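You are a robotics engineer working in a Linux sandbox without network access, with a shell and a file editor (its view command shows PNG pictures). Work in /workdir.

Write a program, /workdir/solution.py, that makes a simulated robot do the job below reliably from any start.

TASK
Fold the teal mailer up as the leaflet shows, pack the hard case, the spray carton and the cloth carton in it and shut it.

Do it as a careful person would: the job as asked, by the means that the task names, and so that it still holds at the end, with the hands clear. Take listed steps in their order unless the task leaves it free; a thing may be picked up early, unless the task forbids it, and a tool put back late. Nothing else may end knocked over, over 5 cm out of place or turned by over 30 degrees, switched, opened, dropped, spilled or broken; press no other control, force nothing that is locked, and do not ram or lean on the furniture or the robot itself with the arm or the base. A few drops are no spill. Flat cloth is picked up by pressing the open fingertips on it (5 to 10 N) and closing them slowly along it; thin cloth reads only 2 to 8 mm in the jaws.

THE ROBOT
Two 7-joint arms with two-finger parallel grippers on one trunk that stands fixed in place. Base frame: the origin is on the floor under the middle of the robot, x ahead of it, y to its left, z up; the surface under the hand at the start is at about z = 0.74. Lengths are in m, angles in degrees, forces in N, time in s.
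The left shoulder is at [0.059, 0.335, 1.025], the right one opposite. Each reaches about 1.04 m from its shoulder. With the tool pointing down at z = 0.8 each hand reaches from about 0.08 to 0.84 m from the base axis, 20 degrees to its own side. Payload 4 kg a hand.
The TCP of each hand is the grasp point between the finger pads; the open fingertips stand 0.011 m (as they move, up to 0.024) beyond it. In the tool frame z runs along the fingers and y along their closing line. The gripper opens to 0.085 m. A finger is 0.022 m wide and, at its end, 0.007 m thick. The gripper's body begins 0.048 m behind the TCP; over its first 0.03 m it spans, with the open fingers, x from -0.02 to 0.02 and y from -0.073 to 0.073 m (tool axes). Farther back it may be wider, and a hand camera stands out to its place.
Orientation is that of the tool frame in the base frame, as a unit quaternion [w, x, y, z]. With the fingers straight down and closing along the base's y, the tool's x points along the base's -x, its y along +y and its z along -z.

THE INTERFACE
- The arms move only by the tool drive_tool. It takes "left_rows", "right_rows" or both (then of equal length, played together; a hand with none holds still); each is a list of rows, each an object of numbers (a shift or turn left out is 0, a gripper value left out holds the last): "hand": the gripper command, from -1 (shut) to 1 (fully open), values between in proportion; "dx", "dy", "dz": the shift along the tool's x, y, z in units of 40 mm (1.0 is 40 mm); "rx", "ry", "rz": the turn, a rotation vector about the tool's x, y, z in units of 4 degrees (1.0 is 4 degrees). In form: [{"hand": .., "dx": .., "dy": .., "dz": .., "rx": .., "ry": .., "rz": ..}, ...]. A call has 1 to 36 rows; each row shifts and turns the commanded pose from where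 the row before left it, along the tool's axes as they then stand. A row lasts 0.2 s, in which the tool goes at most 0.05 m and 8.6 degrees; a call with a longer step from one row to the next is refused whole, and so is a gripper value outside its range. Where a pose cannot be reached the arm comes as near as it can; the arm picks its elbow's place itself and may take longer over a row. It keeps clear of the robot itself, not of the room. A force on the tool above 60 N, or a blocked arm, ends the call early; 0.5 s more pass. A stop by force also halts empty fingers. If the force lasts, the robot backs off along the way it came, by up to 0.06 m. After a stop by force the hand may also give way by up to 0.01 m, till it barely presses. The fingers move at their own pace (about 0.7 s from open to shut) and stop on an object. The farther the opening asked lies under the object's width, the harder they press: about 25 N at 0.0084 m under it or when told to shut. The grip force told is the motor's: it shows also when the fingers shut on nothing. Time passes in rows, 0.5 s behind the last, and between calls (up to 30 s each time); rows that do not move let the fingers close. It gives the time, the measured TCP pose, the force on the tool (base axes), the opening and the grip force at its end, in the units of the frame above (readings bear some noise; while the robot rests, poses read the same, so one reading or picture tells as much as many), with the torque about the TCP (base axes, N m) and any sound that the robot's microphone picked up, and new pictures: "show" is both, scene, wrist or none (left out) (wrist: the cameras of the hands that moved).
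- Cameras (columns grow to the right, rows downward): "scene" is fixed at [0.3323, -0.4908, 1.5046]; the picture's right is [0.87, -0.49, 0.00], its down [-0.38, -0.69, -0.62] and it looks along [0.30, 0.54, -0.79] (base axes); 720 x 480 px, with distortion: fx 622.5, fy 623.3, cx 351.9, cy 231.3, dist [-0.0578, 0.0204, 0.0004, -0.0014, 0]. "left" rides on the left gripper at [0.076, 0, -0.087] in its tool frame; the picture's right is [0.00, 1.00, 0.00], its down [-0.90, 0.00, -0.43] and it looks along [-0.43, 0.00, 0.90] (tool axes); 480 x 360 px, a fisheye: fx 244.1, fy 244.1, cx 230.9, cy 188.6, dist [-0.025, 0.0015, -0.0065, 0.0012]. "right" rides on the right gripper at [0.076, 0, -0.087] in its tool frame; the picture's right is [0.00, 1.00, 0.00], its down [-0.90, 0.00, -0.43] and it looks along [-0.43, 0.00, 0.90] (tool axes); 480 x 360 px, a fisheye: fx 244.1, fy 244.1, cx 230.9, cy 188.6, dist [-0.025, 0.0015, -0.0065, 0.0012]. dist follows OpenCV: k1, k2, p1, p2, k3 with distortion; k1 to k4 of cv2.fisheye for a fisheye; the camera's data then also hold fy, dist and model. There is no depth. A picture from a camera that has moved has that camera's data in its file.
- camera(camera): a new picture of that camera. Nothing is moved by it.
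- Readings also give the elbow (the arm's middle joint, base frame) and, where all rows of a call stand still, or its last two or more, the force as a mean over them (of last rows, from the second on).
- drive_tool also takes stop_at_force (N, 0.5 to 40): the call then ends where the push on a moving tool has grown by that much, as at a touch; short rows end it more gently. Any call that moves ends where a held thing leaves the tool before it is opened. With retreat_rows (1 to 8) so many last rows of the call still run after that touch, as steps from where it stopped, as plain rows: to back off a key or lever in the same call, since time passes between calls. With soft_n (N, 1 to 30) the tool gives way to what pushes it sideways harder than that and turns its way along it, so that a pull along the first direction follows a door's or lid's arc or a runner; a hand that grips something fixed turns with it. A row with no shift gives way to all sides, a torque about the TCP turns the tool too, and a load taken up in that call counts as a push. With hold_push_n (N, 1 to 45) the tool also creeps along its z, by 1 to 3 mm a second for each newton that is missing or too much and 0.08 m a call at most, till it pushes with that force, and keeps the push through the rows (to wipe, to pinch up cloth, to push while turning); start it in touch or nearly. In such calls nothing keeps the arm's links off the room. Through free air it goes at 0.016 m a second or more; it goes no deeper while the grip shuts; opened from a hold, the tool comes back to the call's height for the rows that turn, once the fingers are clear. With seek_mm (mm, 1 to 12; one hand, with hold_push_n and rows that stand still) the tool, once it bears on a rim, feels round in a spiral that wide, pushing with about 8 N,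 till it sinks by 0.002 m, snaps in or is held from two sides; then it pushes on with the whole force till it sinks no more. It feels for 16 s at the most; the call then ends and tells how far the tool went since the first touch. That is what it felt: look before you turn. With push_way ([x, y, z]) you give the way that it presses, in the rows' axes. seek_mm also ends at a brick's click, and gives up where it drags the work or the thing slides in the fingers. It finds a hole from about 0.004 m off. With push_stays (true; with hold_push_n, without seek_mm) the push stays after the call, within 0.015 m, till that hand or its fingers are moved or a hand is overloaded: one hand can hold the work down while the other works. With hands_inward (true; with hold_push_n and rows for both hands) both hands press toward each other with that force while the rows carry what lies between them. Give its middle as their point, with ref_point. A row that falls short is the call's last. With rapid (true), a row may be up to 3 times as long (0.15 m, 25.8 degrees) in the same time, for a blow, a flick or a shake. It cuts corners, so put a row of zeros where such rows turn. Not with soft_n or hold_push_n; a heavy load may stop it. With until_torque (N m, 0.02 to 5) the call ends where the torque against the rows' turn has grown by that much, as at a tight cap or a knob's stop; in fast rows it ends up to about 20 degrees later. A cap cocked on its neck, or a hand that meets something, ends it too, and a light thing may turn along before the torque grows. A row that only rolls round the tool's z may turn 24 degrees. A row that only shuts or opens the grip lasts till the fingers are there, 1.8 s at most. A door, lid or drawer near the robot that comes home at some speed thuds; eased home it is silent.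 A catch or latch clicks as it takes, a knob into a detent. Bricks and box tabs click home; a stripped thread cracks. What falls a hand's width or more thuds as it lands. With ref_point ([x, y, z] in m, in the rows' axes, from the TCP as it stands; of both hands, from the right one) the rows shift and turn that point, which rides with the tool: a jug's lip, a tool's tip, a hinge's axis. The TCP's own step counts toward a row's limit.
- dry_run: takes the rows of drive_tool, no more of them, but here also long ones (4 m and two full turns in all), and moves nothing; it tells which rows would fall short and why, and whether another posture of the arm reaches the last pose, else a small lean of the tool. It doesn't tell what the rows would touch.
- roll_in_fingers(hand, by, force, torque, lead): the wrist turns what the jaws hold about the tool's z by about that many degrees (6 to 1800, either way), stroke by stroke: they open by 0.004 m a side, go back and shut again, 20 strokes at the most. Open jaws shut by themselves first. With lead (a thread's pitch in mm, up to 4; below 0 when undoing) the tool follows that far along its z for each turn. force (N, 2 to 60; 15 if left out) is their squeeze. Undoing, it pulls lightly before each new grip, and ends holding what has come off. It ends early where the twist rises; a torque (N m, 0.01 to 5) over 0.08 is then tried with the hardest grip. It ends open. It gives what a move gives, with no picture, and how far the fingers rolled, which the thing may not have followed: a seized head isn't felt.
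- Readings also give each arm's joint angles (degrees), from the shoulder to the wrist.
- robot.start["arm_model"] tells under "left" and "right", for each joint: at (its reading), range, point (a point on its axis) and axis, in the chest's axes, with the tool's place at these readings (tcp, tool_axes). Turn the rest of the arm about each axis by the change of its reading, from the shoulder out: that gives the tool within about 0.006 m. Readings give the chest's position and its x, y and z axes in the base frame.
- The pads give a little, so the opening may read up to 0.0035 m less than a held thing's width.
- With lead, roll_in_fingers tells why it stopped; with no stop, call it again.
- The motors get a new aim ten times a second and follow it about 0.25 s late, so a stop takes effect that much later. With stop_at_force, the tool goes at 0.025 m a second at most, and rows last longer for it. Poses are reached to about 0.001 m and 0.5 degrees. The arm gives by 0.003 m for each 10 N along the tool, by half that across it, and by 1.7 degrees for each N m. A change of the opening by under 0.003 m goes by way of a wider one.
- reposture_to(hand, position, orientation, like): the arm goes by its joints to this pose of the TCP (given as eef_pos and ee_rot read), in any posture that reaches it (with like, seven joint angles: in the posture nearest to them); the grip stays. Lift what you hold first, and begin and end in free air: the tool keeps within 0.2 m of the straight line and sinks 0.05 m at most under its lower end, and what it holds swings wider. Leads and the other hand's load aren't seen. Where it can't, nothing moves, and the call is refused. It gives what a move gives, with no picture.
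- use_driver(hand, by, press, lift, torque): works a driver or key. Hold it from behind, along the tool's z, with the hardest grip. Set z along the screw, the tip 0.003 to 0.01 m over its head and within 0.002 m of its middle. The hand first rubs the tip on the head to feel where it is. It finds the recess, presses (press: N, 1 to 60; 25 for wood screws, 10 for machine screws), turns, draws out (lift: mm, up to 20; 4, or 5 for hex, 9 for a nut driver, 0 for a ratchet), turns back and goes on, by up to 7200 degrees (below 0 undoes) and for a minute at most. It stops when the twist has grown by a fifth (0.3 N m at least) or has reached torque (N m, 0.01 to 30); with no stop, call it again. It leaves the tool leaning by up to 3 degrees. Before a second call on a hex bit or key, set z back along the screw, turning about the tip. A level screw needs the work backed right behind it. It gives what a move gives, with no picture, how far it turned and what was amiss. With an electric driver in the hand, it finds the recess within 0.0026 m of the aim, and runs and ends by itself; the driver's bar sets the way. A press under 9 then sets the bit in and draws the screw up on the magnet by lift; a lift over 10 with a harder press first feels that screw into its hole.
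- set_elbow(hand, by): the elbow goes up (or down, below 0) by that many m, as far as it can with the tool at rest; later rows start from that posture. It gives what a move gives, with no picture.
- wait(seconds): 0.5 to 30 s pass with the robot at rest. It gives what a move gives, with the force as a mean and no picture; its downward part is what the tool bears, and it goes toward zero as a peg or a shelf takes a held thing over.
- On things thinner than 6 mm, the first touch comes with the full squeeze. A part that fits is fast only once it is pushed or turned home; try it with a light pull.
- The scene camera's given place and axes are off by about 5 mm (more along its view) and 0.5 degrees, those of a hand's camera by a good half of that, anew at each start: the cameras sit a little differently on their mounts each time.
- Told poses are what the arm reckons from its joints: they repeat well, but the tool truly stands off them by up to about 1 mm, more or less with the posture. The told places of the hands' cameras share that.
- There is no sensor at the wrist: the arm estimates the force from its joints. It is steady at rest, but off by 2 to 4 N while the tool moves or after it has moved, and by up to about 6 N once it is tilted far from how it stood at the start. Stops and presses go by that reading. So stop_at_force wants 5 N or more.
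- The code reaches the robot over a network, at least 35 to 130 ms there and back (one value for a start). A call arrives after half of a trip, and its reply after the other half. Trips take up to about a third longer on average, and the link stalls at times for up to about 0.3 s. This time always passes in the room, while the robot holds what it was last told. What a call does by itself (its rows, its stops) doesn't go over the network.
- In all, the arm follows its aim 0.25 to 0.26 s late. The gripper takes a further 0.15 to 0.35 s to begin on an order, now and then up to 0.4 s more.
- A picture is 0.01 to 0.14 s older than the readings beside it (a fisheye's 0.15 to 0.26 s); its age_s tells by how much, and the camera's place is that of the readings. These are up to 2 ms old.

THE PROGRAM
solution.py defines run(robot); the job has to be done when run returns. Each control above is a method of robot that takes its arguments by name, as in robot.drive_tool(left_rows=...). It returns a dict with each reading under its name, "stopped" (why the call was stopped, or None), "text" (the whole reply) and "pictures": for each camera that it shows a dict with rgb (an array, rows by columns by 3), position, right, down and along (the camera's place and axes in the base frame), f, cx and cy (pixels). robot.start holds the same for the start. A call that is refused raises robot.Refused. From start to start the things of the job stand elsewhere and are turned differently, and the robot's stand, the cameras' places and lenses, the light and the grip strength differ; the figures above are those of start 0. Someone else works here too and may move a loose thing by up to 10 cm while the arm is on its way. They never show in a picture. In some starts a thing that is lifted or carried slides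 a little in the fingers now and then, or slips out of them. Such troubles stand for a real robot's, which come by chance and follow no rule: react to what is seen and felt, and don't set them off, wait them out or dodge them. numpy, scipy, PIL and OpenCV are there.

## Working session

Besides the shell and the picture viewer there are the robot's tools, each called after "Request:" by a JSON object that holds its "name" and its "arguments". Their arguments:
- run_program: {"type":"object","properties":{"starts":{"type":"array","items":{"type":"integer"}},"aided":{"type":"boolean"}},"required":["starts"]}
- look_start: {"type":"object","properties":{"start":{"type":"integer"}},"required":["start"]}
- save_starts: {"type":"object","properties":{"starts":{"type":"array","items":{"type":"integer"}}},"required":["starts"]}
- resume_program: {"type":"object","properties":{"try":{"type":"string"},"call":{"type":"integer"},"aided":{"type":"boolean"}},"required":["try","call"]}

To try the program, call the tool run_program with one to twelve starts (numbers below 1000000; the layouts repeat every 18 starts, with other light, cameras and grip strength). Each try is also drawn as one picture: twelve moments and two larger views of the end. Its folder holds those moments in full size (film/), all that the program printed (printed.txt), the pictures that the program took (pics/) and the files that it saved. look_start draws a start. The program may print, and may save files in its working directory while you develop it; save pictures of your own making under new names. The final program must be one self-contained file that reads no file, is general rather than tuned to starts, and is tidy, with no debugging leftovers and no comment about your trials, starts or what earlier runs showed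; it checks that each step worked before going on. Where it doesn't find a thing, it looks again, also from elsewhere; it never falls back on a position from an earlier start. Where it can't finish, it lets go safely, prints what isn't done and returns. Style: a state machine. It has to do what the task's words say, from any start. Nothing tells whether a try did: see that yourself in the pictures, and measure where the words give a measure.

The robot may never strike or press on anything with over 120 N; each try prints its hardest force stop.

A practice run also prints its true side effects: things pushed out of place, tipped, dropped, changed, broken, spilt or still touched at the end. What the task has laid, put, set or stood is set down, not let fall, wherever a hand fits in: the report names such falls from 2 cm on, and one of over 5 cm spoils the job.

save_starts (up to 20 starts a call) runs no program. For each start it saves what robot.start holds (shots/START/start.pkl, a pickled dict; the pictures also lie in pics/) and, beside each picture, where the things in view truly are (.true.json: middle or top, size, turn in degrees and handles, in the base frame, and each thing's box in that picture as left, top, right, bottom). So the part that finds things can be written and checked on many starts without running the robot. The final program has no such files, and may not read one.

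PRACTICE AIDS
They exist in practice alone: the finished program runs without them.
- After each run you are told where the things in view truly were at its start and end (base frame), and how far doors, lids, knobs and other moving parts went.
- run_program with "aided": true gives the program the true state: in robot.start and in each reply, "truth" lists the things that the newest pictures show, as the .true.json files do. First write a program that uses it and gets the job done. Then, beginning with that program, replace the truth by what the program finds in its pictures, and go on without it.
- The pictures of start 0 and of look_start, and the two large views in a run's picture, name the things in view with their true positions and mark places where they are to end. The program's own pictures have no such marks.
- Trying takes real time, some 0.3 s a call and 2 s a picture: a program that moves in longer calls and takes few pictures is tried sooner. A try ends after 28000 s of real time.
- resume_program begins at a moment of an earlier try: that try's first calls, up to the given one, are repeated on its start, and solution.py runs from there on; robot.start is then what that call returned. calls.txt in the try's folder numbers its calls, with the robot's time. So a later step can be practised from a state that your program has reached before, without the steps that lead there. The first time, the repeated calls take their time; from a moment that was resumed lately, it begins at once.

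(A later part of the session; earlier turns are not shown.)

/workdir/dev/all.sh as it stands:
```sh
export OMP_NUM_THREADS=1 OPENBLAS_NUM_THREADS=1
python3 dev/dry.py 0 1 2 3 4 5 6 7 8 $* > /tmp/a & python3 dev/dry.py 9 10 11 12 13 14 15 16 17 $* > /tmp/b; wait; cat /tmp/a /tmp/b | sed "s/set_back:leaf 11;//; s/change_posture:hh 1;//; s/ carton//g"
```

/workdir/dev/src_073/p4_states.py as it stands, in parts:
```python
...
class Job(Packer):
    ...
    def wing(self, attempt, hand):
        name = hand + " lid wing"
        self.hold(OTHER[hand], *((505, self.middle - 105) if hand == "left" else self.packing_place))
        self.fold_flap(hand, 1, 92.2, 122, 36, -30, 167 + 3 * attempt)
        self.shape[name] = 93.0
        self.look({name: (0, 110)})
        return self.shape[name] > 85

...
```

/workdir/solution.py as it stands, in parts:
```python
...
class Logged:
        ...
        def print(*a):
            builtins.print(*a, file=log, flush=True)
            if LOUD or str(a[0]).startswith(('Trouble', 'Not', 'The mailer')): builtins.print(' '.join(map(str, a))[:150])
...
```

View /workdir/runs/073_start63/film.png

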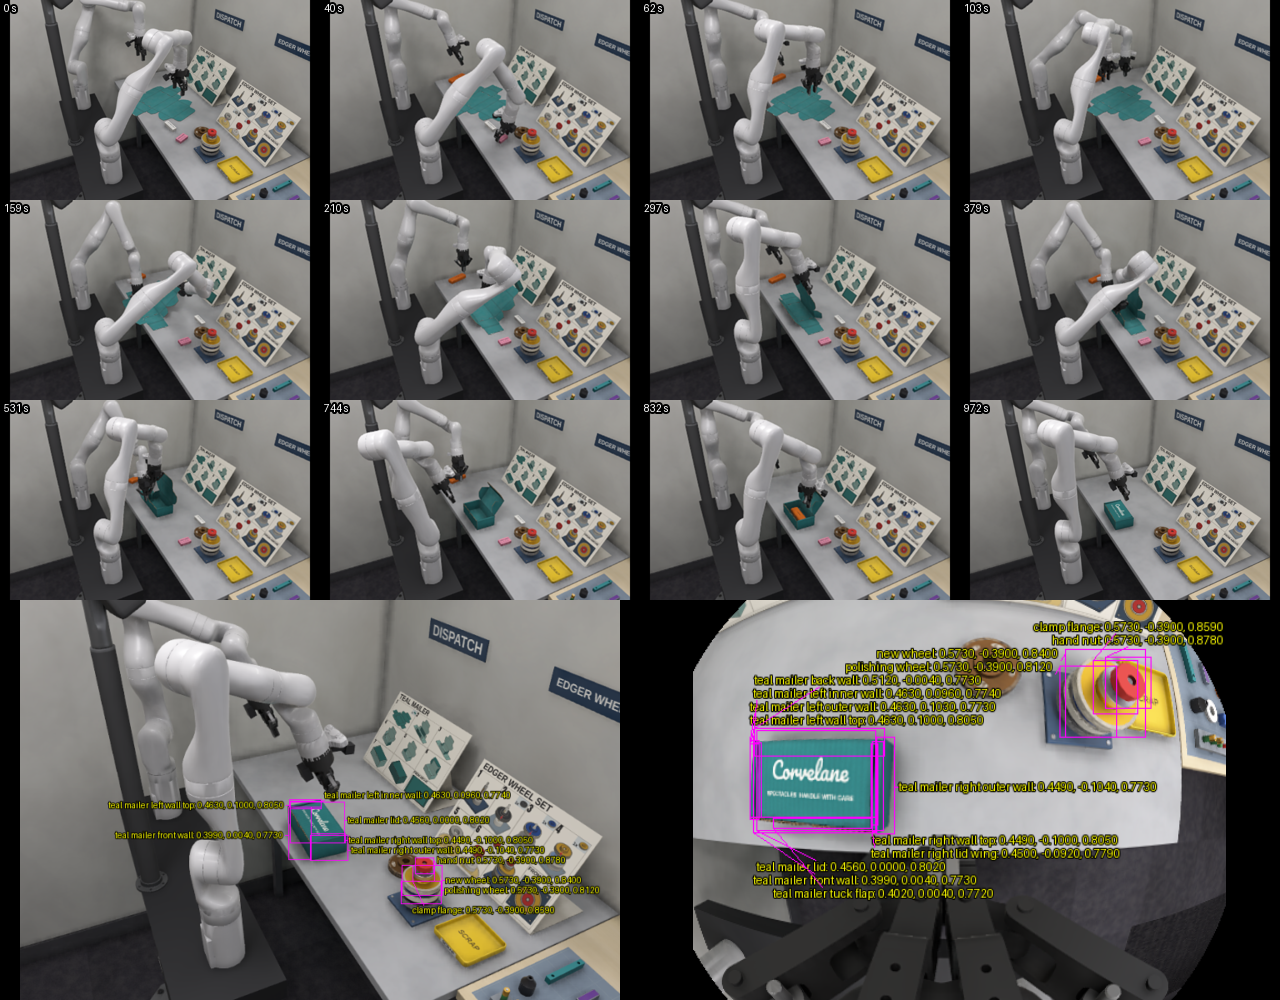

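```bash
cd /workdir && sed -i 's/-30, 167 + 3 \* attempt)/-30, 168 + 3 * attempt)/' src/p4_states.py && python3 build.py help && (time sh dev/all.sh) 2>&1 | cut -c1-220 | tail -30; python3 build.py final && python3 -m py_compile solution.py && (python3 -m pyflakes solution.py || true) && awk 'length>120' solution.py | wc -l && grep -n "#D\|print(\|note(\|tell(\|compare(\|open(\|pickle" solution.py; grep -n "#" solution.py; wc solution.py
```

```text
0 300 0 t951 
1 250 0 t910 
2 300 0 t893    clearance 27 ;
3 350 50 t899 
4 300 0 t897 
5 400 0 t858 
6 400 0 t846 
7 300 0 t894    clearance 22 ;
8 300 0 t932 
9 350 100 t905  pick:wall 11; snap:wall 11;
10 250 0 t906 
11 350 50 t859    clearance 27 ;
12 400 0 t846 
13 300 0 t920    clearance 27 ;
14 350 50 t884 
15 400 0 t851 
16 300 0 t958 
17 350 50 t935 

real	1m33.902s
user	3m5.636s
sys	0m0.294s
0
687:def footprint(name, pose, margin=0.0):
782:        free = np.any([bare > 0.5, x < self.edge + 10, *(footprint(*item, 25) for item in self.items.items())], 0)
810:                        *(footprint(other, pose, 22) for other, pose in self.items.items() if other != name)], 0)
821:        fingers = footprint(name, self.items[name], (21, 14 - width / 2, 0) if lengthwise else (14 - length / 2, 21, 0))
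823:                     if other != name and (footprint(other, pose) & fingers).any()), None)
1361:            if (footprint(name, self.items[name]) & self.area).any():
1573:            print("Trouble while %s: %s" % (states[0], trouble))
1577:    print("Not done: " + "; ".join(states) if states else "The mailer is folded, packed and shut.")
21:FAST, BRISK, SLOW, CREEP = 45.0, 25.0, 12.0, 5.0  # mm a row
28:# ---------------------------------------------------------------- geometry
108:# ---------------------------------------------------------------- arms
112:JOINT_EASE = np.array([1, 1.1, 1.45, 1, 0.87, 0.87, 1])  # how readily the arm moves each joint
267:                # Springy card that gives way between the fingers reads like a thing that has left them.
287:        # The approach is counted by itself too, so that a strain that comes later anyway does not hide its own.
326:# ---------------------------------------------------------------- shapes
385:ROUGH, NEAR = dict(zip(POSE, (20, 20, 5))), dict(zip(POSE, (6, 6, 2)))  # how far a pose may be off
422:# Size; whether it is gripped end to end, and how deep; where in the box its underside is let go, and is to lie.
431:# ---------------------------------------------------------------- sight
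455:        # A burnt-out channel is taken to be as bright as any other; with the red alone, pink still shows in the blue.
465:        # Closing takes the print off the things.
470:        # The white carton stands out against its own shade; bare table between coloured or dark things is not to.
529:        # Against other panels, a rim shows only by its cut edge; one just inside another would be mistaken for it.
675:# ---------------------------------------------------------------- the work place
680:# Where the hands go to look: u (toward their own sides), v, w and attitude.
826:# ---------------------------------------------------------------- folding
887:            # A fingertip that does not bear on the table climbs on to the card.
893:            # The last turn is made the way that takes up the cage's slack.
1109:            # The palm bears on the side while the fingers slide its tabs over the slots, then drives them home.
1136:# ---------------------------------------------------------------- packing
1277:        fork = 42.0  # the arm alone does the curling, since moving fingers do not keep springy card steady
1329:# ---------------------------------------------------------------- the states
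1331:# Where these folds may be when a step has gone wrong.
1347:        self.find_table(views)  # more exactly, now that the cameras' mounts are known
1468:        # The way in leads round the box and over its front wall, past the lid's wings.
1519:# Each state's step and how often it may be tried, in their order.
 1577 10065 81480 solution.py
python3.13: No module named pyflakes
```

```bash
cd /workdir && python3 - <<'E'
import ast,re,collections
s=open('solution.py').read(); t=ast.parse(s)
words=collections.Counter(re.findall(r'[A-Za-z_]\w*',re.sub(r'""".*?"""|#[^\n]*','',s,flags=re.S)))
for n in ast.walk(t):
    if isinstance(n,(ast.FunctionDef,ast.ClassDef)) and words[n.name]<2: print('unused def',n.name)
    if isinstance(n,ast.FunctionDef):
        st={x.id for x in ast.walk(n) if isinstance(x,ast.Name) and isinstance(x.ctx,ast.Store)}|{a.arg for a in n.args.args}
        ld={x.id for x in ast.walk(n) if isinstance(x,ast.Name) and isinstance(x.ctx,ast.Load)}
        u=st-ld-{'_','self'}
        if u: print('unused in',n.name,u)
for n in t.body:
    if isinstance(n,ast.Assign):
        for x in ast.walk(n):
            if isinstance(x,ast.Name) and isinstance(x.ctx,ast.Store) and words[x.id]<2: print('unused const',x.id)
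E
cp solution.py dev/final_074.py
```

```text
unused def run
unused in lift_front {'attempt'}
unused in stand_back {'attempt'}
unused in ears {'attempt'}
unused in side {'attempt'}
unused in tuck {'attempt'}
unused in shut {'attempt'}
```

Request:
{"name": "run_program", "arguments": {"starts": [1009,2020,3031,4004,5014,6024,7015,8024,9015,10024,11015,12006], "aided": false}}

```text
start 1009: the program ran to its end; ended at 866 s after 305 calls; force stops 0; side effects: none; picture: runs/074_start1009/film.png
truly, at the start (base frame, m): teal mailer middle [0.423, 0.081, 0.741], turned -90.0 degrees; hard case middle [0.364, 0.371, 0.757], turned 36.0 degrees; teal mailer inside top [0.427, 0.081, 0.743], turned -90.0 degrees; spray carton middle [0.346, -0.208, 0.751], turned -154.0 degrees; cloth carton middle [0.519, -0.213, 0.749], turned -80.0 degrees; teal mailer right inner wall middle [0.423, -0.123, 0.741], turned to 0.0 degrees (shut 90.0, open 0.0); teal mailer right back ear middle [0.51, -0.044, 0.741], turned to 0.0 degrees (shut 90.0, open 0.0); teal mailer right wall top middle [0.423, -0.089, 0.741], turned to 0.0 degrees (shut 90.0, open 0.0); teal mailer left back ear middle [0.51, 0.206, 0.741], turned to 0.0 degrees (shut 90.0, open 0.0); teal mailer right outer wall middle [0.423, -0.054, 0.741], turned to -0.0 degrees (shut 90.0, open 0.0); teal mailer left outer wall middle [0.424, 0.216, 0.741], turned to -0.0 degrees (shut 90.0, open 0.0); teal mailer right lid wing middle [0.598, -0.035, 0.741], turned to 0.0 degrees (shut 90.0, open 0.0); teal mailer left wall top middle [0.424, 0.251, 0.741], turned to 0.0 degrees (shut 90.0, open 0.0); teal mailer left inner wall middle [0.424, 0.285, 0.741], turned to 0.0 degrees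 (shut 90.0, open 0.0); teal mailer left lid wing middle [0.598, 0.196, 0.741], turned to 0.0 degrees (shut 90.0, open 0.0); worn wheel middle [0.528, -0.345, 0.754], turned -50.0 degrees
truly, at the end (base frame, m): teal mailer right wall top middle [0.453, -0.119, 0.805], turned to 90.4 degrees (shut 90.0, open 0.0); teal mailer left wall top middle [0.462, 0.082, 0.805], turned to 89.6 degrees (shut 90.0, open 0.0); teal mailer right outer wall middle [0.453, -0.122, 0.773], turned to 89.6 degrees (shut 90.0, open 0.0); teal mailer right lid wing middle [0.454, -0.108, 0.779], turned to 95.5 degrees (shut 90.0, open 0.0); teal mailer right inner wall middle [0.453, -0.115, 0.773], turned to 88.9 degrees (shut 90.0, open 0.0); teal mailer left outer wall middle [0.462, 0.085, 0.773], turned to 89.6 degrees (shut 90.0, open 0.0); teal mailer left lid wing middle [0.462, 0.071, 0.779], turned to 95.7 degrees (shut 90.0, open 0.0); teal mailer left inner wall middle [0.462, 0.078, 0.774], turned to 89.7 degrees (shut 90.0, open 0.0); teal mailer lid middle [0.457, -0.018, 0.802], turned to 91.2 degrees (shut 90.0, open 0.0); hand nut middle [0.473, -0.49, 0.878], turned -90.0 degrees; clamp flange middle [0.473, -0.49, 0.859], turned -90.0 degrees; teal mailer front wall middle [0.4, -0.016, 0.773], turned to 89.1 degrees (shut 90.0, open 0.0); worn wheel middle [0.528, -0.345, 0.754], turned -50.0 degrees; teal mailer tuck flap middle [0.403, -0.016, 0.772], turned to 88.4 degrees (shut 90.0, open 0.0); new wheel middle [0.473, -0.49, 0.84], turned -90.0 degrees; teal mailer back wall middle [0.513, -0.021, 0.773], turned to 91.2 degrees (shut 90.0, open 0.0)
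truly, parts that move: teal mailer right inner wall turns from 90 (shut) to 0 (open) degrees: 0 at the start, 0 to 99.4 on the way, 88.9 at the end; teal mailer right back ear turns from 90 (shut) to 0 (open) degrees: 0 at the start, -78 to 152.8 on the way, 89.5 at the end; teal mailer right wall top turns from 90 (shut) to 0 (open) degrees: 0 at the start, 0 to 99.3 on the way, 90.4 at the end; teal mailer left back ear turns from 90 (shut) to 0 (open) degrees: 0 at the start, -78 to 156 on the way, 89.5 at the end; teal mailer right outer wall turns from 90 (shut) to 0 (open) degrees: -0 at the start, -0 to 90.4 on the way, 89.6 at the end; teal mailer left outer wall turns from 90 (shut) to 0 (open) degrees: -0 at the start, -1.9 to 90.4 on the way, 89.6 at the end; teal mailer right lid wing turns from 90 (shut) to 0 (open) degrees: 0 at the start, 0 to 162.9 on the way, 95.5 at the end; teal mailer left wall top turns from 90 (shut) to 0 (open) degrees: 0 at the start, -0.7 to 99 on the way, 89.6 at the end
The mailer is folded, packed and shut.

start 2020: the program ran to its end; ended at 871 s after 299 calls; force stops 0; side effects: none; picture: runs/074_start2020/film.png
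truly, at the start (base frame, m): teal mailer middle [0.486, 0.003, 0.741], turned 53.0 degrees; hard case middle [0.612, 0.363, 0.757], turned -33.0 degrees; teal mailer inside top [0.483, 0.005, 0.743], turned 53.0 degrees; spray carton middle [0.53, -0.212, 0.751], turned -151.0 degrees; cloth carton middle [0.372, -0.318, 0.749], turned 177.0 degrees; teal mailer right back ear middle [0.493, 0.155, 0.741], turned to 0.0 degrees (shut 90.0, open 0.0); teal mailer back wall middle [0.416, 0.056, 0.741], turned to -0.0 degrees (shut 90.0, open 0.0); teal mailer right lid wing middle [0.417, 0.201, 0.741], turned to 0.0 degrees (shut 90.0, open 0.0); teal mailer lid middle [0.348, 0.109, 0.741], turned to -0.0 degrees (shut 90.0, open 0.0); teal mailer left front ear middle [0.479, -0.149, 0.741], turned to -0.0 degrees (shut 90.0, open 0.0); teal mailer right outer wall middle [0.568, 0.11, 0.741], turned to -0.0 degrees (shut 90.0, open 0.0); teal mailer right wall top middle [0.589, 0.138, 0.741], turned to 0.0 degrees (shut 90.0, open 0.0); hand nut middle [0.523, -0.49, 0.878], turned -90.0 degrees; teal mailer left wall top middle [0.383, -0.132, 0.741], turned to 0.0 degrees (shut 90.0, open 0.0); teal mailer left outer wall middle [0.404, -0.104, 0.741], turned to -0.0 degrees (shut 90.0, open 0.0); worn wheel middle [0.578, -0.345, 0.754], turned -50.0 degrees
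truly, at the end (base frame, m): teal mailer right wall top middle [0.458, -0.122, 0.804], turned to 90.5 degrees (shut 90.0, open 0.0); teal mailer left wall top middle [0.463, 0.078, 0.804], turned to 91.9 degrees (shut 90.0, open 0.0); teal mailer right outer wall middle [0.458, -0.126, 0.773], turned to 89.6 degrees (shut 90.0, open 0.0); teal mailer right lid wing middle [0.459, -0.111, 0.779], turned to 96.5 degrees (shut 90.0, open 0.0); teal mailer left outer wall middle [0.463, 0.081, 0.773], turned to 89.6 degrees (shut 90.0, open 0.0); teal mailer left lid wing middle [0.464, 0.067, 0.779], turned to 98.1 degrees (shut 90.0, open 0.0); teal mailer right inner wall middle [0.458, -0.118, 0.773], turned to 88.8 degrees (shut 90.0, open 0.0); teal mailer left inner wall middle [0.463, 0.074, 0.773], turned to 87.5 degrees (shut 90.0, open 0.0); teal mailer lid middle [0.461, -0.022, 0.802], turned to 91.2 degrees (shut 90.0, open 0.0); hand nut middle [0.523, -0.49, 0.878], turned -90.0 degrees; teal mailer front wall middle [0.404, -0.021, 0.773], turned to 89.1 degrees (shut 90.0, open 0.0); clamp flange middle [0.523, -0.49, 0.859], turned -90.0 degrees; teal mailer back wall middle [0.516, -0.023, 0.773], turned to 91.2 degrees (shut 90.0, open 0.0); worn wheel middle [0.578, -0.345, 0.754], turned -50.0 degrees; new wheel middle [0.523, -0.49, 0.84], turned -90.0 degrees; polishing wheel middle [0.523, -0.49, 0.812], turned -90.0 degrees
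truly, parts that move: teal mailer right back ear turns from 90 (shut) to 0 (open) degrees: 0 at the start, -77.7 to 154.4 on the way, 89.5 at the end; teal mailer back wall turns from 90 (shut) to 0 (open) degrees: -0 at the start, -0.4 to 162 on the way, 91.2 at the end; teal mailer right lid wing turns from 90 (shut) to 0 (open) degrees: 0 at the start, 0 to 163.3 on the way, 96.5 at the end; teal mailer lid turns from 90 (shut) to 0 (open) degrees: -0 at the start, -58.3 to 91.3 on the way, 91.2 at the end; teal mailer left front ear turns from 90 (shut) to 0 (open) degrees: -0 at the start, -0 to 151.7 on the way, 89.5 at the end; teal mailer right outer wall turns from 90 (shut) to 0 (open) degrees: -0 at the start, -0 to 90.4 on the way, 89.6 at the end; teal mailer right wall top turns from 90 (shut) to 0 (open) degrees: 0 at the start, 0 to 98.8 on the way, 90.5 at the end; teal mailer left wall top turns from 90 (shut) to 0 (open) degrees: 0 at the start, -0.7 to 99 on the way, 91.9 at the end
The mailer is folded, packed and shut.

start 3031: the program ran to its end; ended at 889 s after 320 calls; force stops 0; side effects: none; picture: runs/074_start3031/film.png
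truly, at the start (base frame, m): teal mailer middle [0.473, 0.089, 0.741], turned -112.0 degrees; hard case middle [0.426, 0.403, 0.757], turned 154.0 degrees; teal mailer inside top [0.477, 0.087, 0.743], turned -112.0 degrees; spray carton middle [0.365, -0.214, 0.751], turned -115.0 degrees; cloth carton middle [0.684, -0.164, 0.749], turned 111.0 degrees; teal mailer left inner wall middle [0.548, 0.279, 0.741], turned to 0.0 degrees (shut 90.0, open 0.0); teal mailer left wall top middle [0.536, 0.247, 0.741], turned to 0.0 degrees (shut 90.0, open 0.0); teal mailer left outer wall middle [0.523, 0.214, 0.741], turned to -0.0 degrees (shut 90.0, open 0.0); teal mailer left back ear middle [0.6, 0.173, 0.741], turned to 0.0 degrees (shut 90.0, open 0.0); teal mailer left front ear middle [0.439, 0.237, 0.741], turned to -0.0 degrees (shut 90.0, open 0.0); teal mailer right back ear middle [0.508, -0.059, 0.741], turned to 0.0 degrees (shut 90.0, open 0.0); teal mailer right lid wing middle [0.594, -0.083, 0.741], turned to 0.0 degrees (shut 90.0, open 0.0); teal mailer right inner wall middle [0.399, -0.101, 0.741], turned to 0.0 degrees (shut 90.0, open 0.0); teal mailer right wall top middle [0.411, -0.069, 0.741], turned to 0.0 degrees (shut 90.0, open 0.0); teal mailer right outer wall middle [0.424, -0.037, 0.741], turned to -0.0 degrees (shut 90.0, open 0.0); teal mailer left lid wing middle [0.678, 0.132, 0.741], turned to 0.0 degrees (shut 90.0, open 0.0)
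truly, at the end (base frame, m): teal mailer right wall top middle [0.459, -0.118, 0.805], turned to 87.4 degrees (shut 90.0, open 0.0); teal mailer left wall top middle [0.463, 0.083, 0.804], turned to 90.9 degrees (shut 90.0, open 0.0); teal mailer right outer wall middle [0.459, -0.121, 0.773], turned to 89.6 degrees (shut 90.0, open 0.0); teal mailer right lid wing middle [0.46, -0.107, 0.779], turned to 97.4 degrees (shut 90.0, open 0.0); teal mailer left outer wall middle [0.463, 0.086, 0.773], turned to 89.6 degrees (shut 90.0, open 0.0); teal mailer right inner wall middle [0.459, -0.114, 0.774], turned to 92.0 degrees (shut 90.0, open 0.0); teal mailer left lid wing middle [0.463, 0.072, 0.779], turned to 96.9 degrees (shut 90.0, open 0.0); teal mailer left inner wall middle [0.463, 0.079, 0.773], turned to 88.5 degrees (shut 90.0, open 0.0); teal mailer lid middle [0.461, -0.018, 0.802], turned to 91.2 degrees (shut 90.0, open 0.0); teal mailer front wall middle [0.404, -0.017, 0.773], turned to 89.1 degrees (shut 90.0, open 0.0); teal mailer tuck flap middle [0.407, -0.017, 0.772], turned to 88.4 degrees (shut 90.0, open 0.0); hand nut middle [0.523, -0.49, 0.878], turned -90.0 degrees; clamp flange middle [0.523, -0.49, 0.859], turned -90.0 degrees; teal mailer back wall middle [0.517, -0.019, 0.773], turned to 91.2 degrees (shut 90.0, open 0.0); worn wheel middle [0.578, -0.345, 0.754], turned -50.0 degrees; new wheel middle [0.523, -0.49, 0.84], turned -90.0 degrees
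truly, parts that move: teal mailer left inner wall turns from 90 (shut) to 0 (open) degrees: 0 at the start, 0 to 100.5 on the way, 88.5 at the end; teal mailer left wall top turns from 90 (shut) to 0 (open) degrees: 0 at the start, -0.6 to 99.2 on the way, 90.9 at the end; teal mailer left outer wall turns from 90 (shut) to 0 (open) degrees: -0 at the start, -1.8 to 90.4 on the way, 89.6 at the end; teal mailer left back ear turns from 90 (shut) to 0 (open) degrees: 0 at the start, -77.7 to 157.4 on the way, 89.5 at the end; teal mailer left front ear turns from 90 (shut) to 0 (open) degrees: -0 at the start, -0 to 151.9 on the way, 89.5 at the end; teal mailer right back ear turns from 90 (shut) to 0 (open) degrees: 0 at the start, -77.7 to 158.4 on the way, 89.5 at the end; teal mailer right lid wing turns from 90 (shut) to 0 (open) degrees: 0 at the start, 0 to 164.3 on the way, 97.4 at the end; teal mailer right inner wall turns from 90 (shut) to 0 (open) degrees: 0 at the start, 0 to 101.9 on the way, 92 at the end
The mailer is folded, packed and shut.

start 4004: the program ran to its end; ended at 915 s after 313 calls; force stops 0; side effects: none; picture: runs/074_start4004/film.png
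truly, at the start (base frame, m): teal mailer middle [0.54, 0.03, 0.741], turned 85.0 degrees; hard case middle [0.524, 0.355, 0.757], turned -43.0 degrees; teal mailer inside top [0.536, 0.03, 0.743], turned 85.0 degrees; spray carton middle [0.367, -0.225, 0.751], turned -17.0 degrees; cloth carton middle [0.38, -0.148, 0.749], turned 149.0 degrees; teal mailer left inner wall middle [0.523, -0.173, 0.741], turned to 0.0 degrees (shut 90.0, open 0.0); teal mailer left wall top middle [0.526, -0.139, 0.741], turned to 0.0 degrees (shut 90.0, open 0.0); teal mailer left outer wall middle [0.529, -0.105, 0.741], turned to -0.0 degrees (shut 90.0, open 0.0); teal mailer left back ear middle [0.443, -0.087, 0.741], turned to 0.0 degrees (shut 90.0, open 0.0); teal mailer right wall top middle [0.555, 0.199, 0.741], turned to 0.0 degrees (shut 90.0, open 0.0); teal mailer right back ear middle [0.465, 0.162, 0.741], turned to 0.0 degrees (shut 90.0, open 0.0); teal mailer left front ear middle [0.616, -0.102, 0.741], turned to -0.0 degrees (shut 90.0, open 0.0); teal mailer right inner wall middle [0.558, 0.233, 0.741], turned to 0.0 degrees (shut 90.0, open 0.0); teal mailer right outer wall middle [0.552, 0.164, 0.741], turned to -0.0 degrees (shut 90.0, open 0.0); worn wheel middle [0.578, -0.345, 0.754], turned -50.0 degrees; teal mailer right lid wing middle [0.376, 0.16, 0.741], turned to 0.0 degrees (shut 90.0, open 0.0)
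truly, at the end (base frame, m): teal mailer right wall top middle [0.459, -0.119, 0.804], turned to 91.3 degrees (shut 90.0, open 0.0); teal mailer left wall top middle [0.463, 0.082, 0.804], turned to 92.3 degrees (shut 90.0, open 0.0); teal mailer right outer wall middle [0.459, -0.122, 0.773], turned to 89.6 degrees (shut 90.0, open 0.0); teal mailer right lid wing middle [0.46, -0.108, 0.779], turned to 96.1 degrees (shut 90.0, open 0.0); teal mailer left outer wall middle [0.463, 0.085, 0.773], turned to 89.6 degrees (shut 90.0, open 0.0); teal mailer right inner wall middle [0.459, -0.115, 0.773], turned to 88.1 degrees (shut 90.0, open 0.0); teal mailer left lid wing middle [0.464, 0.07, 0.779], turned to 98.4 degrees (shut 90.0, open 0.0); teal mailer left inner wall middle [0.463, 0.078, 0.773], turned to 87.1 degrees (shut 90.0, open 0.0); teal mailer lid middle [0.461, -0.018, 0.802], turned to 91.2 degrees (shut 90.0, open 0.0); teal mailer front wall middle [0.404, -0.017, 0.773], turned to 89.1 degrees (shut 90.0, open 0.0); hand nut middle [0.523, -0.49, 0.878], turned -90.0 degrees; teal mailer tuck flap middle [0.407, -0.017, 0.772], turned to 88.4 degrees (shut 90.0, open 0.0); clamp flange middle [0.523, -0.49, 0.859], turned -90.0 degrees; teal mailer back wall middle [0.517, -0.02, 0.773], turned to 91.2 degrees (shut 90.0, open 0.0); worn wheel middle [0.578, -0.345, 0.754], turned -50.0 degrees; new wheel middle [0.523, -0.49, 0.84], turned -90.0 degrees
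truly, parts that move: teal mailer left inner wall turns from 90 (shut) to 0 (open) degrees: 0 at the start, 0 to 99.6 on the way, 87.1 at the end; teal mailer left wall top turns from 90 (shut) to 0 (open) degrees: 0 at the start, -0.6 to 99.1 on the way, 92.3 at the end; teal mailer left outer wall turns from 90 (shut) to 0 (open) degrees: -0 at the start, -1 to 90.4 on the way, 89.6 at the end; teal mailer left back ear turns from 90 (shut) to 0 (open) degrees: 0 at the start, -77.6 to 156.4 on the way, 89.5 at the end; teal mailer right wall top turns from 90 (shut) to 0 (open) degrees: 0 at the start, 0 to 99.3 on the way, 91.3 at the end; teal mailer right back ear turns from 90 (shut) to 0 (open) degrees: 0 at the start, -77.6 to 153.1 on the way, 89.5 at the end; teal mailer left front ear turns from 90 (shut) to 0 (open) degrees: -0 at the start, -0 to 150.1 on the way, 89.5 at the end; teal mailer right inner wall turns from 90 (shut) to 0 (open) degrees: 0 at the start, 0 to 99.8 on the way, 88.1 at the end
The mailer is folded, packed and shut.

start 5014: the program ran to its end; ended at 862 s after 298 calls; force stops 0; side effects: none; picture: runs/074_start5014/film.png
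truly, at the start (base frame, m): teal mailer middle [0.321, 0.066, 0.741], turned -90.0 degrees; hard case middle [0.456, 0.385, 0.757], turned -30.0 degrees; teal mailer inside top [0.325, 0.066, 0.743], turned -90.0 degrees; spray carton middle [0.386, -0.3, 0.751], turned 152.0 degrees; cloth carton middle [0.566, -0.203, 0.749], turned 58.0 degrees; teal mailer left lid wing middle [0.496, 0.182, 0.741], turned to 0.0 degrees (shut 90.0, open 0.0); teal mailer left back ear middle [0.407, 0.191, 0.741], turned to 0.0 degrees (shut 90.0, open 0.0); teal mailer right lid wing middle [0.497, -0.048, 0.741], turned to 0.0 degrees (shut 90.0, open 0.0); teal mailer lid middle [0.496, 0.067, 0.741], turned to -0.0 degrees (shut 90.0, open 0.0); teal mailer left wall top middle [0.32, 0.236, 0.741], turned to 0.0 degrees (shut 90.0, open 0.0); teal mailer left outer wall middle [0.321, 0.201, 0.741], turned to -0.0 degrees (shut 90.0, open 0.0); teal mailer left inner wall middle [0.32, 0.27, 0.741], turned to 0.0 degrees (shut 90.0, open 0.0); teal mailer right back ear middle [0.409, -0.059, 0.741], turned to 0.0 degrees (shut 90.0, open 0.0); teal mailer back wall middle [0.41, 0.066, 0.741], turned to -0.0 degrees (shut 90.0, open 0.0); teal mailer tuck flap middle [0.579, 0.067, 0.741], turned to -0.0 degrees (shut 90.0, open 0.0); worn wheel middle [0.528, -0.345, 0.754], turned -50.0 degrees
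truly, at the end (base frame, m): teal mailer right wall top middle [0.455, -0.118, 0.805], turned to 89.8 degrees (shut 90.0, open 0.0); teal mailer left wall top middle [0.463, 0.082, 0.804], turned to 90.7 degrees (shut 90.0, open 0.0); teal mailer right outer wall middle [0.454, -0.121, 0.773], turned to 89.6 degrees (shut 90.0, open 0.0); teal mailer right lid wing middle [0.456, -0.107, 0.779], turned to 97.1 degrees (shut 90.0, open 0.0); teal mailer left outer wall middle [0.463, 0.085, 0.773], turned to 89.6 degrees (shut 90.0, open 0.0); teal mailer right inner wall middle [0.455, -0.114, 0.774], turned to 89.5 degrees (shut 90.0, open 0.0); teal mailer left lid wing middle [0.463, 0.071, 0.779], turned to 97.6 degrees (shut 90.0, open 0.0); teal mailer left inner wall middle [0.463, 0.078, 0.773], turned to 88.6 degrees (shut 90.0, open 0.0); teal mailer lid middle [0.459, -0.018, 0.802], turned to 91.2 degrees (shut 90.0, open 0.0); hand nut middle [0.473, -0.49, 0.878], turned -90.0 degrees; clamp flange middle [0.473, -0.49, 0.859], turned -90.0 degrees; worn wheel middle [0.528, -0.345, 0.754], turned -50.0 degrees; teal mailer front wall middle [0.402, -0.016, 0.773], turned to 89.2 degrees (shut 90.0, open 0.0); teal mailer tuck flap middle [0.405, -0.016, 0.772], turned to 88.4 degrees (shut 90.0, open 0.0); new wheel middle [0.473, -0.49, 0.84], turned -90.0 degrees; teal mailer back wall middle [0.514, -0.02, 0.773], turned to 91.2 degrees (shut 90.0, open 0.0)
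truly, parts that move: teal mailer left lid wing turns from 90 (shut) to 0 (open) degrees: 0 at the start, 0 to 165 on the way, 97.6 at the end; teal mailer left back ear turns from 90 (shut) to 0 (open) degrees: 0 at the start, -77.9 to 155.8 on the way, 89.5 at the end; teal mailer right lid wing turns from 90 (shut) to 0 (open) degrees: 0 at the start, 0 to 164.4 on the way, 97.1 at the end; teal mailer lid turns from 90 (shut) to 0 (open) degrees: -0 at the start, -58.1 to 91.2 on the way, 91.2 at the end; teal mailer left wall top turns from 90 (shut) to 0 (open) degrees: 0 at the start, -0.7 to 98.4 on the way, 90.7 at the end; teal mailer left outer wall turns from 90 (shut) to 0 (open) degrees: -0 at the start, -2.4 to 90.4 on the way, 89.6 at the end; teal mailer left inner wall turns from 90 (shut) to 0 (open) degrees: 0 at the start, -0.2 to 98.3 on the way, 88.6 at the end; teal mailer right back ear turns from 90 (shut) to 0 (open) degrees: 0 at the start, -77.9 to 157.5 on the way, 89.5 at the end
The mailer is folded, packed and shut.

start 6024: the program ran to its end; ended at 873 s after 302 calls; force stops 0; side effects: none; picture: runs/074_start6024/film.png
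truly, at the start (base frame, m): teal mailer middle [0.548, 0.023, 0.741], turned -86.0 degrees; hard case middle [0.517, 0.395, 0.757], turned -48.0 degrees; teal mailer inside top [0.552, 0.023, 0.743], turned -86.0 degrees; spray carton middle [0.699, -0.193, 0.751], turned 76.0 degrees; cloth carton middle [0.463, -0.277, 0.749], turned -161.0 degrees; teal mailer left inner wall middle [0.534, 0.226, 0.741], turned to 0.0 degrees (shut 90.0, open 0.0); teal mailer left wall top middle [0.537, 0.192, 0.741], turned to 0.0 degrees (shut 90.0, open 0.0); teal mailer left outer wall middle [0.539, 0.157, 0.741], turned to -0.0 degrees (shut 90.0, open 0.0); teal mailer left front ear middle [0.453, 0.142, 0.741], turned to -0.0 degrees (shut 90.0, open 0.0); teal mailer right inner wall middle [0.561, -0.181, 0.741], turned to 0.0 degrees (shut 90.0, open 0.0); teal mailer right wall top middle [0.559, -0.147, 0.741], turned to 0.0 degrees (shut 90.0, open 0.0); teal mailer right front ear middle [0.469, -0.108, 0.741], turned to -0.0 degrees (shut 90.0, open 0.0); teal mailer left back ear middle [0.626, 0.153, 0.741], turned to 0.0 degrees (shut 90.0, open 0.0); teal mailer right outer wall middle [0.557, -0.112, 0.741], turned to -0.0 degrees (shut 90.0, open 0.0); hand nut middle [0.623, -0.49, 0.878], turned -90.0 degrees; teal mailer right back ear middle [0.642, -0.096, 0.741], turned to 0.0 degrees (shut 90.0, open 0.0)
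truly, at the end (base frame, m): teal mailer right wall top middle [0.475, -0.112, 0.805], turned to 89.5 degrees (shut 90.0, open 0.0); teal mailer left wall top middle [0.481, 0.088, 0.805], turned to 88.9 degrees (shut 90.0, open 0.0); teal mailer right outer wall middle [0.475, -0.116, 0.773], turned to 89.6 degrees (shut 90.0, open 0.0); teal mailer right lid wing middle [0.476, -0.101, 0.779], turned to 97.7 degrees (shut 90.0, open 0.0); teal mailer left outer wall middle [0.481, 0.091, 0.773], turned to 89.6 degrees (shut 90.0, open 0.0); teal mailer left lid wing middle [0.481, 0.077, 0.779], turned to 97.7 degrees (shut 90.0, open 0.0); teal mailer right inner wall middle [0.475, -0.109, 0.774], turned to 89.9 degrees (shut 90.0, open 0.0); teal mailer left inner wall middle [0.481, 0.084, 0.774], turned to 90.4 degrees (shut 90.0, open 0.0); teal mailer lid middle [0.478, -0.012, 0.802], turned to 91.2 degrees (shut 90.0, open 0.0); teal mailer front wall middle [0.421, -0.011, 0.773], turned to 89.2 degrees (shut 90.0, open 0.0); teal mailer tuck flap middle [0.424, -0.011, 0.772], turned to 88.4 degrees (shut 90.0, open 0.0); teal mailer back wall middle [0.534, -0.014, 0.773], turned to 91.2 degrees (shut 90.0, open 0.0); hand nut middle [0.623, -0.49, 0.878], turned -90.0 degrees; clamp flange middle [0.623, -0.49, 0.859], turned -90.0 degrees; new wheel middle [0.623, -0.49, 0.84], turned -90.0 degrees; worn wheel middle [0.678, -0.345, 0.754], turned -50.0 degrees
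truly, parts that move: teal mailer left inner wall turns from 90 (shut) to 0 (open) degrees: 0 at the start, 0 to 108.9 on the way, 90.4 at the end; teal mailer left wall top turns from 90 (shut) to 0 (open) degrees: 0 at the start, -0.7 to 99.2 on the way, 88.9 at the end; teal mailer left outer wall turns from 90 (shut) to 0 (open) degrees: -0 at the start, -1 to 90.4 on the way, 89.6 at the end; teal mailer left front ear turns from 90 (shut) to 0 (open) degrees: -0 at the start, -0 to 152.8 on the way, 89.5 at the end; teal mailer right inner wall turns from 90 (shut) to 0 (open) degrees: 0 at the start, 0 to 99.2 on the way, 89.9 at the end; teal mailer right wall top turns from 90 (shut) to 0 (open) degrees: 0 at the start, 0 to 98.9 on the way, 89.5 at the end; teal mailer right front ear turns from 90 (shut) to 0 (open) degrees: -0 at the start, -0.6 to 152.2 on the way, 89.5 at the end; teal mailer left back ear turns from 90 (shut) to 0 (open) degrees: 0 at the start, -77.3 to 155.6 on the way, 89.5 at the end
Trouble while laying the blank straight: the cloth carton is not in the fingers
The mailer is folded, packed and shut.

start 7015: the program ran to its end; ended at 886 s after 317 calls; force stops 0; side effects: none; picture: runs/074_start7015/film.png
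truly, at the start (base frame, m): teal mailer middle [0.484, 0.073, 0.741], turned -61.0 degrees; hard case middle [0.417, 0.334, 0.757], turned 170.0 degrees; teal mailer inside top [0.488, 0.075, 0.743], turned -61.0 degrees; spray carton middle [0.382, -0.279, 0.751], turned 108.0 degrees; cloth carton middle [0.366, -0.147, 0.749], turned -139.0 degrees; teal mailer left back ear middle [0.499, 0.224, 0.741], turned to 0.0 degrees (shut 90.0, open 0.0); teal mailer left lid wing middle [0.581, 0.259, 0.741], turned to 0.0 degrees (shut 90.0, open 0.0); teal mailer left outer wall middle [0.419, 0.191, 0.741], turned to -0.0 degrees (shut 90.0, open 0.0); teal mailer left wall top middle [0.402, 0.221, 0.741], turned to 0.0 degrees (shut 90.0, open 0.0); teal mailer left inner wall middle [0.385, 0.251, 0.741], turned to 0.0 degrees (shut 90.0, open 0.0); teal mailer back wall middle [0.561, 0.116, 0.741], turned to -0.0 degrees (shut 90.0, open 0.0); teal mailer lid middle [0.637, 0.158, 0.741], turned to -0.0 degrees (shut 90.0, open 0.0); teal mailer right inner wall middle [0.584, -0.105, 0.741], turned to 0.0 degrees (shut 90.0, open 0.0); teal mailer right front ear middle [0.47, -0.078, 0.741], turned to -0.0 degrees (shut 90.0, open 0.0); teal mailer right wall top middle [0.567, -0.075, 0.741], turned to 0.0 degrees (shut 90.0, open 0.0); teal mailer right outer wall middle [0.55, -0.045, 0.741], turned to -0.0 degrees (shut 90.0, open 0.0)
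truly, at the end (base frame, m): teal mailer right wall top middle [0.457, -0.116, 0.805], turned to 89.6 degrees (shut 90.0, open 0.0); teal mailer left wall top middle [0.462, 0.084, 0.805], turned to 90.4 degrees (shut 90.0, open 0.0); teal mailer right outer wall middle [0.457, -0.12, 0.773], turned to 89.6 degrees (shut 90.0, open 0.0); teal mailer left outer wall middle [0.462, 0.087, 0.773], turned to 89.6 degrees (shut 90.0, open 0.0); teal mailer right lid wing middle [0.458, -0.106, 0.779], turned to 95.9 degrees (shut 90.0, open 0.0); teal mailer left lid wing middle [0.463, 0.072, 0.779], turned to 98.2 degrees (shut 90.0, open 0.0); teal mailer right inner wall middle [0.457, -0.113, 0.774], turned to 89.7 degrees (shut 90.0, open 0.0); teal mailer left inner wall middle [0.462, 0.08, 0.773], turned to 89.0 degrees (shut 90.0, open 0.0); teal mailer lid middle [0.46, -0.016, 0.802], turned to 91.2 degrees (shut 90.0, open 0.0); teal mailer front wall middle [0.403, -0.015, 0.773], turned to 89.2 degrees (shut 90.0, open 0.0); teal mailer tuck flap middle [0.406, -0.015, 0.772], turned to 88.4 degrees (shut 90.0, open 0.0); hand nut middle [0.523, -0.49, 0.878], turned -90.0 degrees; clamp flange middle [0.523, -0.49, 0.859], turned -90.0 degrees; teal mailer back wall middle [0.515, -0.018, 0.773], turned to 91.2 degrees (shut 90.0, open 0.0); worn wheel middle [0.578, -0.345, 0.754], turned -50.0 degrees; new wheel middle [0.523, -0.49, 0.84], turned -90.0 degrees
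truly, parts that move: teal mailer left back ear turns from 90 (shut) to 0 (open) degrees: 0 at the start, -77.5 to 156.4 on the way, 89.5 at the end; teal mailer left lid wing turns from 90 (shut) to 0 (open) degrees: 0 at the start, 0 to 165.6 on the way, 98.2 at the end; teal mailer left outer wall turns from 90 (shut) to 0 (open) degrees: -0 at the start, -1.6 to 90.4 on the way, 89.6 at the end; teal mailer left wall top turns from 90 (shut) to 0 (open) degrees: 0 at the start, -0.6 to 99 on the way, 90.4 at the end; teal mailer left inner wall turns from 90 (shut) to 0 (open) degrees: 0 at the start, 0 to 100.1 on the way, 89 at the end; teal mailer back wall turns from 90 (shut) to 0 (open) degrees: -0 at the start, -0.4 to 162 on the way, 91.2 at the end; teal mailer lid turns from 90 (shut) to 0 (open) degrees: -0 at the start, -58.7 to 91.2 on the way, 91.2 at the end; teal mailer right inner wall turns from 90 (shut) to 0 (open) degrees: 0 at the start, 0 to 99.5 on the way, 89.7 at the end
The mailer is folded, packed and shut.

start 8024: the program ran to its end; ended at 911 s after 311 calls; force stops 0; side effects: none; picture: runs/074_start8024/film.png
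truly, at the start (base frame, m): teal mailer middle [0.525, 0.166, 0.741], turned -78.0 degrees; hard case middle [0.482, 0.447, 0.757], turned 176.0 degrees; teal mailer inside top [0.529, 0.167, 0.743], turned -78.0 degrees; spray carton middle [0.42, -0.156, 0.751], turned -73.0 degrees; cloth carton middle [0.614, -0.134, 0.749], turned -151.0 degrees; teal mailer left inner wall middle [0.483, 0.366, 0.741], turned to 0.0 degrees (shut 90.0, open 0.0); teal mailer left wall top middle [0.49, 0.332, 0.741], turned to 0.0 degrees (shut 90.0, open 0.0); teal mailer left outer wall middle [0.497, 0.298, 0.741], turned to -0.0 degrees (shut 90.0, open 0.0); teal mailer left front ear middle [0.415, 0.271, 0.741], turned to -0.0 degrees (shut 90.0, open 0.0); teal mailer left back ear middle [0.584, 0.306, 0.741], turned to 0.0 degrees (shut 90.0, open 0.0); teal mailer right inner wall middle [0.566, -0.034, 0.741], turned to 0.0 degrees (shut 90.0, open 0.0); teal mailer right front ear middle [0.465, 0.026, 0.741], turned to -0.0 degrees (shut 90.0, open 0.0); teal mailer right wall top middle [0.559, 0.0, 0.741], turned to 0.0 degrees (shut 90.0, open 0.0); teal mailer right outer wall middle [0.552, 0.034, 0.741], turned to -0.0 degrees (shut 90.0, open 0.0); teal mailer left lid wing middle [0.673, 0.314, 0.741], turned to 0.0 degrees (shut 90.0, open 0.0); teal mailer front wall middle [0.439, 0.148, 0.741], turned to 0.0 degrees (shut 90.0, open 0.0)
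truly, at the end (base frame, m): teal mailer middle [0.459, 0.001, 0.741], turned -92.0 degrees; teal mailer right wall top middle [0.455, -0.099, 0.805], turned to 85.9 degrees (shut 90.0, open 0.0); teal mailer left wall top middle [0.462, 0.101, 0.805], turned to 89.6 degrees (shut 90.0, open 0.0); teal mailer right outer wall middle [0.455, -0.103, 0.773], turned to 89.6 degrees (shut 90.0, open 0.0); teal mailer right lid wing middle [0.456, -0.089, 0.779], turned to 96.5 degrees (shut 90.0, open 0.0); teal mailer right inner wall middle [0.455, -0.096, 0.774], turned to 93.5 degrees (shut 90.0, open 0.0); teal mailer left outer wall middle [0.462, 0.104, 0.773], turned to 89.6 degrees (shut 90.0, open 0.0); teal mailer left lid wing middle [0.463, 0.09, 0.779], turned to 97.4 degrees (shut 90.0, open 0.0); teal mailer left inner wall middle [0.462, 0.097, 0.774], turned to 89.7 degrees (shut 90.0, open 0.0); teal mailer lid middle [0.459, 0.001, 0.802], turned to 91.2 degrees (shut 90.0, open 0.0); hand nut middle [0.573, -0.44, 0.878], turned -90.0 degrees; teal mailer front wall middle [0.402, 0.003, 0.773], turned to 89.1 degrees (shut 90.0, open 0.0); teal mailer tuck flap middle [0.405, 0.003, 0.772], turned to 88.4 degrees (shut 90.0, open 0.0); clamp flange middle [0.573, -0.44, 0.859], turned -90.0 degrees; teal mailer back wall middle [0.515, -0.001, 0.773], turned to 91.2 degrees (shut 90.0, open 0.0); new wheel middle [0.573, -0.44, 0.84], turned -90.0 degrees
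truly, parts that move: teal mailer left inner wall turns from 90 (shut) to 0 (open) degrees: 0 at the start, 0 to 106.3 on the way, 89.7 at the end; teal mailer left wall top turns from 90 (shut) to 0 (open) degrees: 0 at the start, -0.7 to 99.3 on the way, 89.6 at the end; teal mailer left outer wall turns from 90 (shut) to 0 (open) degrees: -0 at the start, -1.4 to 90.4 on the way, 89.6 at the end; teal mailer left front ear turns from 90 (shut) to 0 (open) degrees: -0 at the start, -0 to 152.3 on the way, 89.5 at the end; teal mailer left back ear turns from 90 (shut) to 0 (open) degrees: 0 at the start, -77.3 to 156.2 on the way, 89.5 at the end; teal mailer right inner wall turns from 90 (shut) to 0 (open) degrees: 0 at the start, 0 to 107.8 on the way, 93.5 at the end; teal mailer right front ear turns from 90 (shut) to 0 (open) degrees: -0 at the start, -1.8 to 151.3 on the way, 89.5 at the end; teal mailer right wall top turns from 90 (shut) to 0 (open) degrees: 0 at the start, 0 to 99.3 on the way, 85.9 at the end
Trouble while laying the blank straight: the spray carton is not in the fingers
The mailer is folded, packed and shut.

start 9015: the program ran to its end; ended at 926 s after 314 calls; force stops 0; side effects: none; picture: runs/074_start9015/film.png
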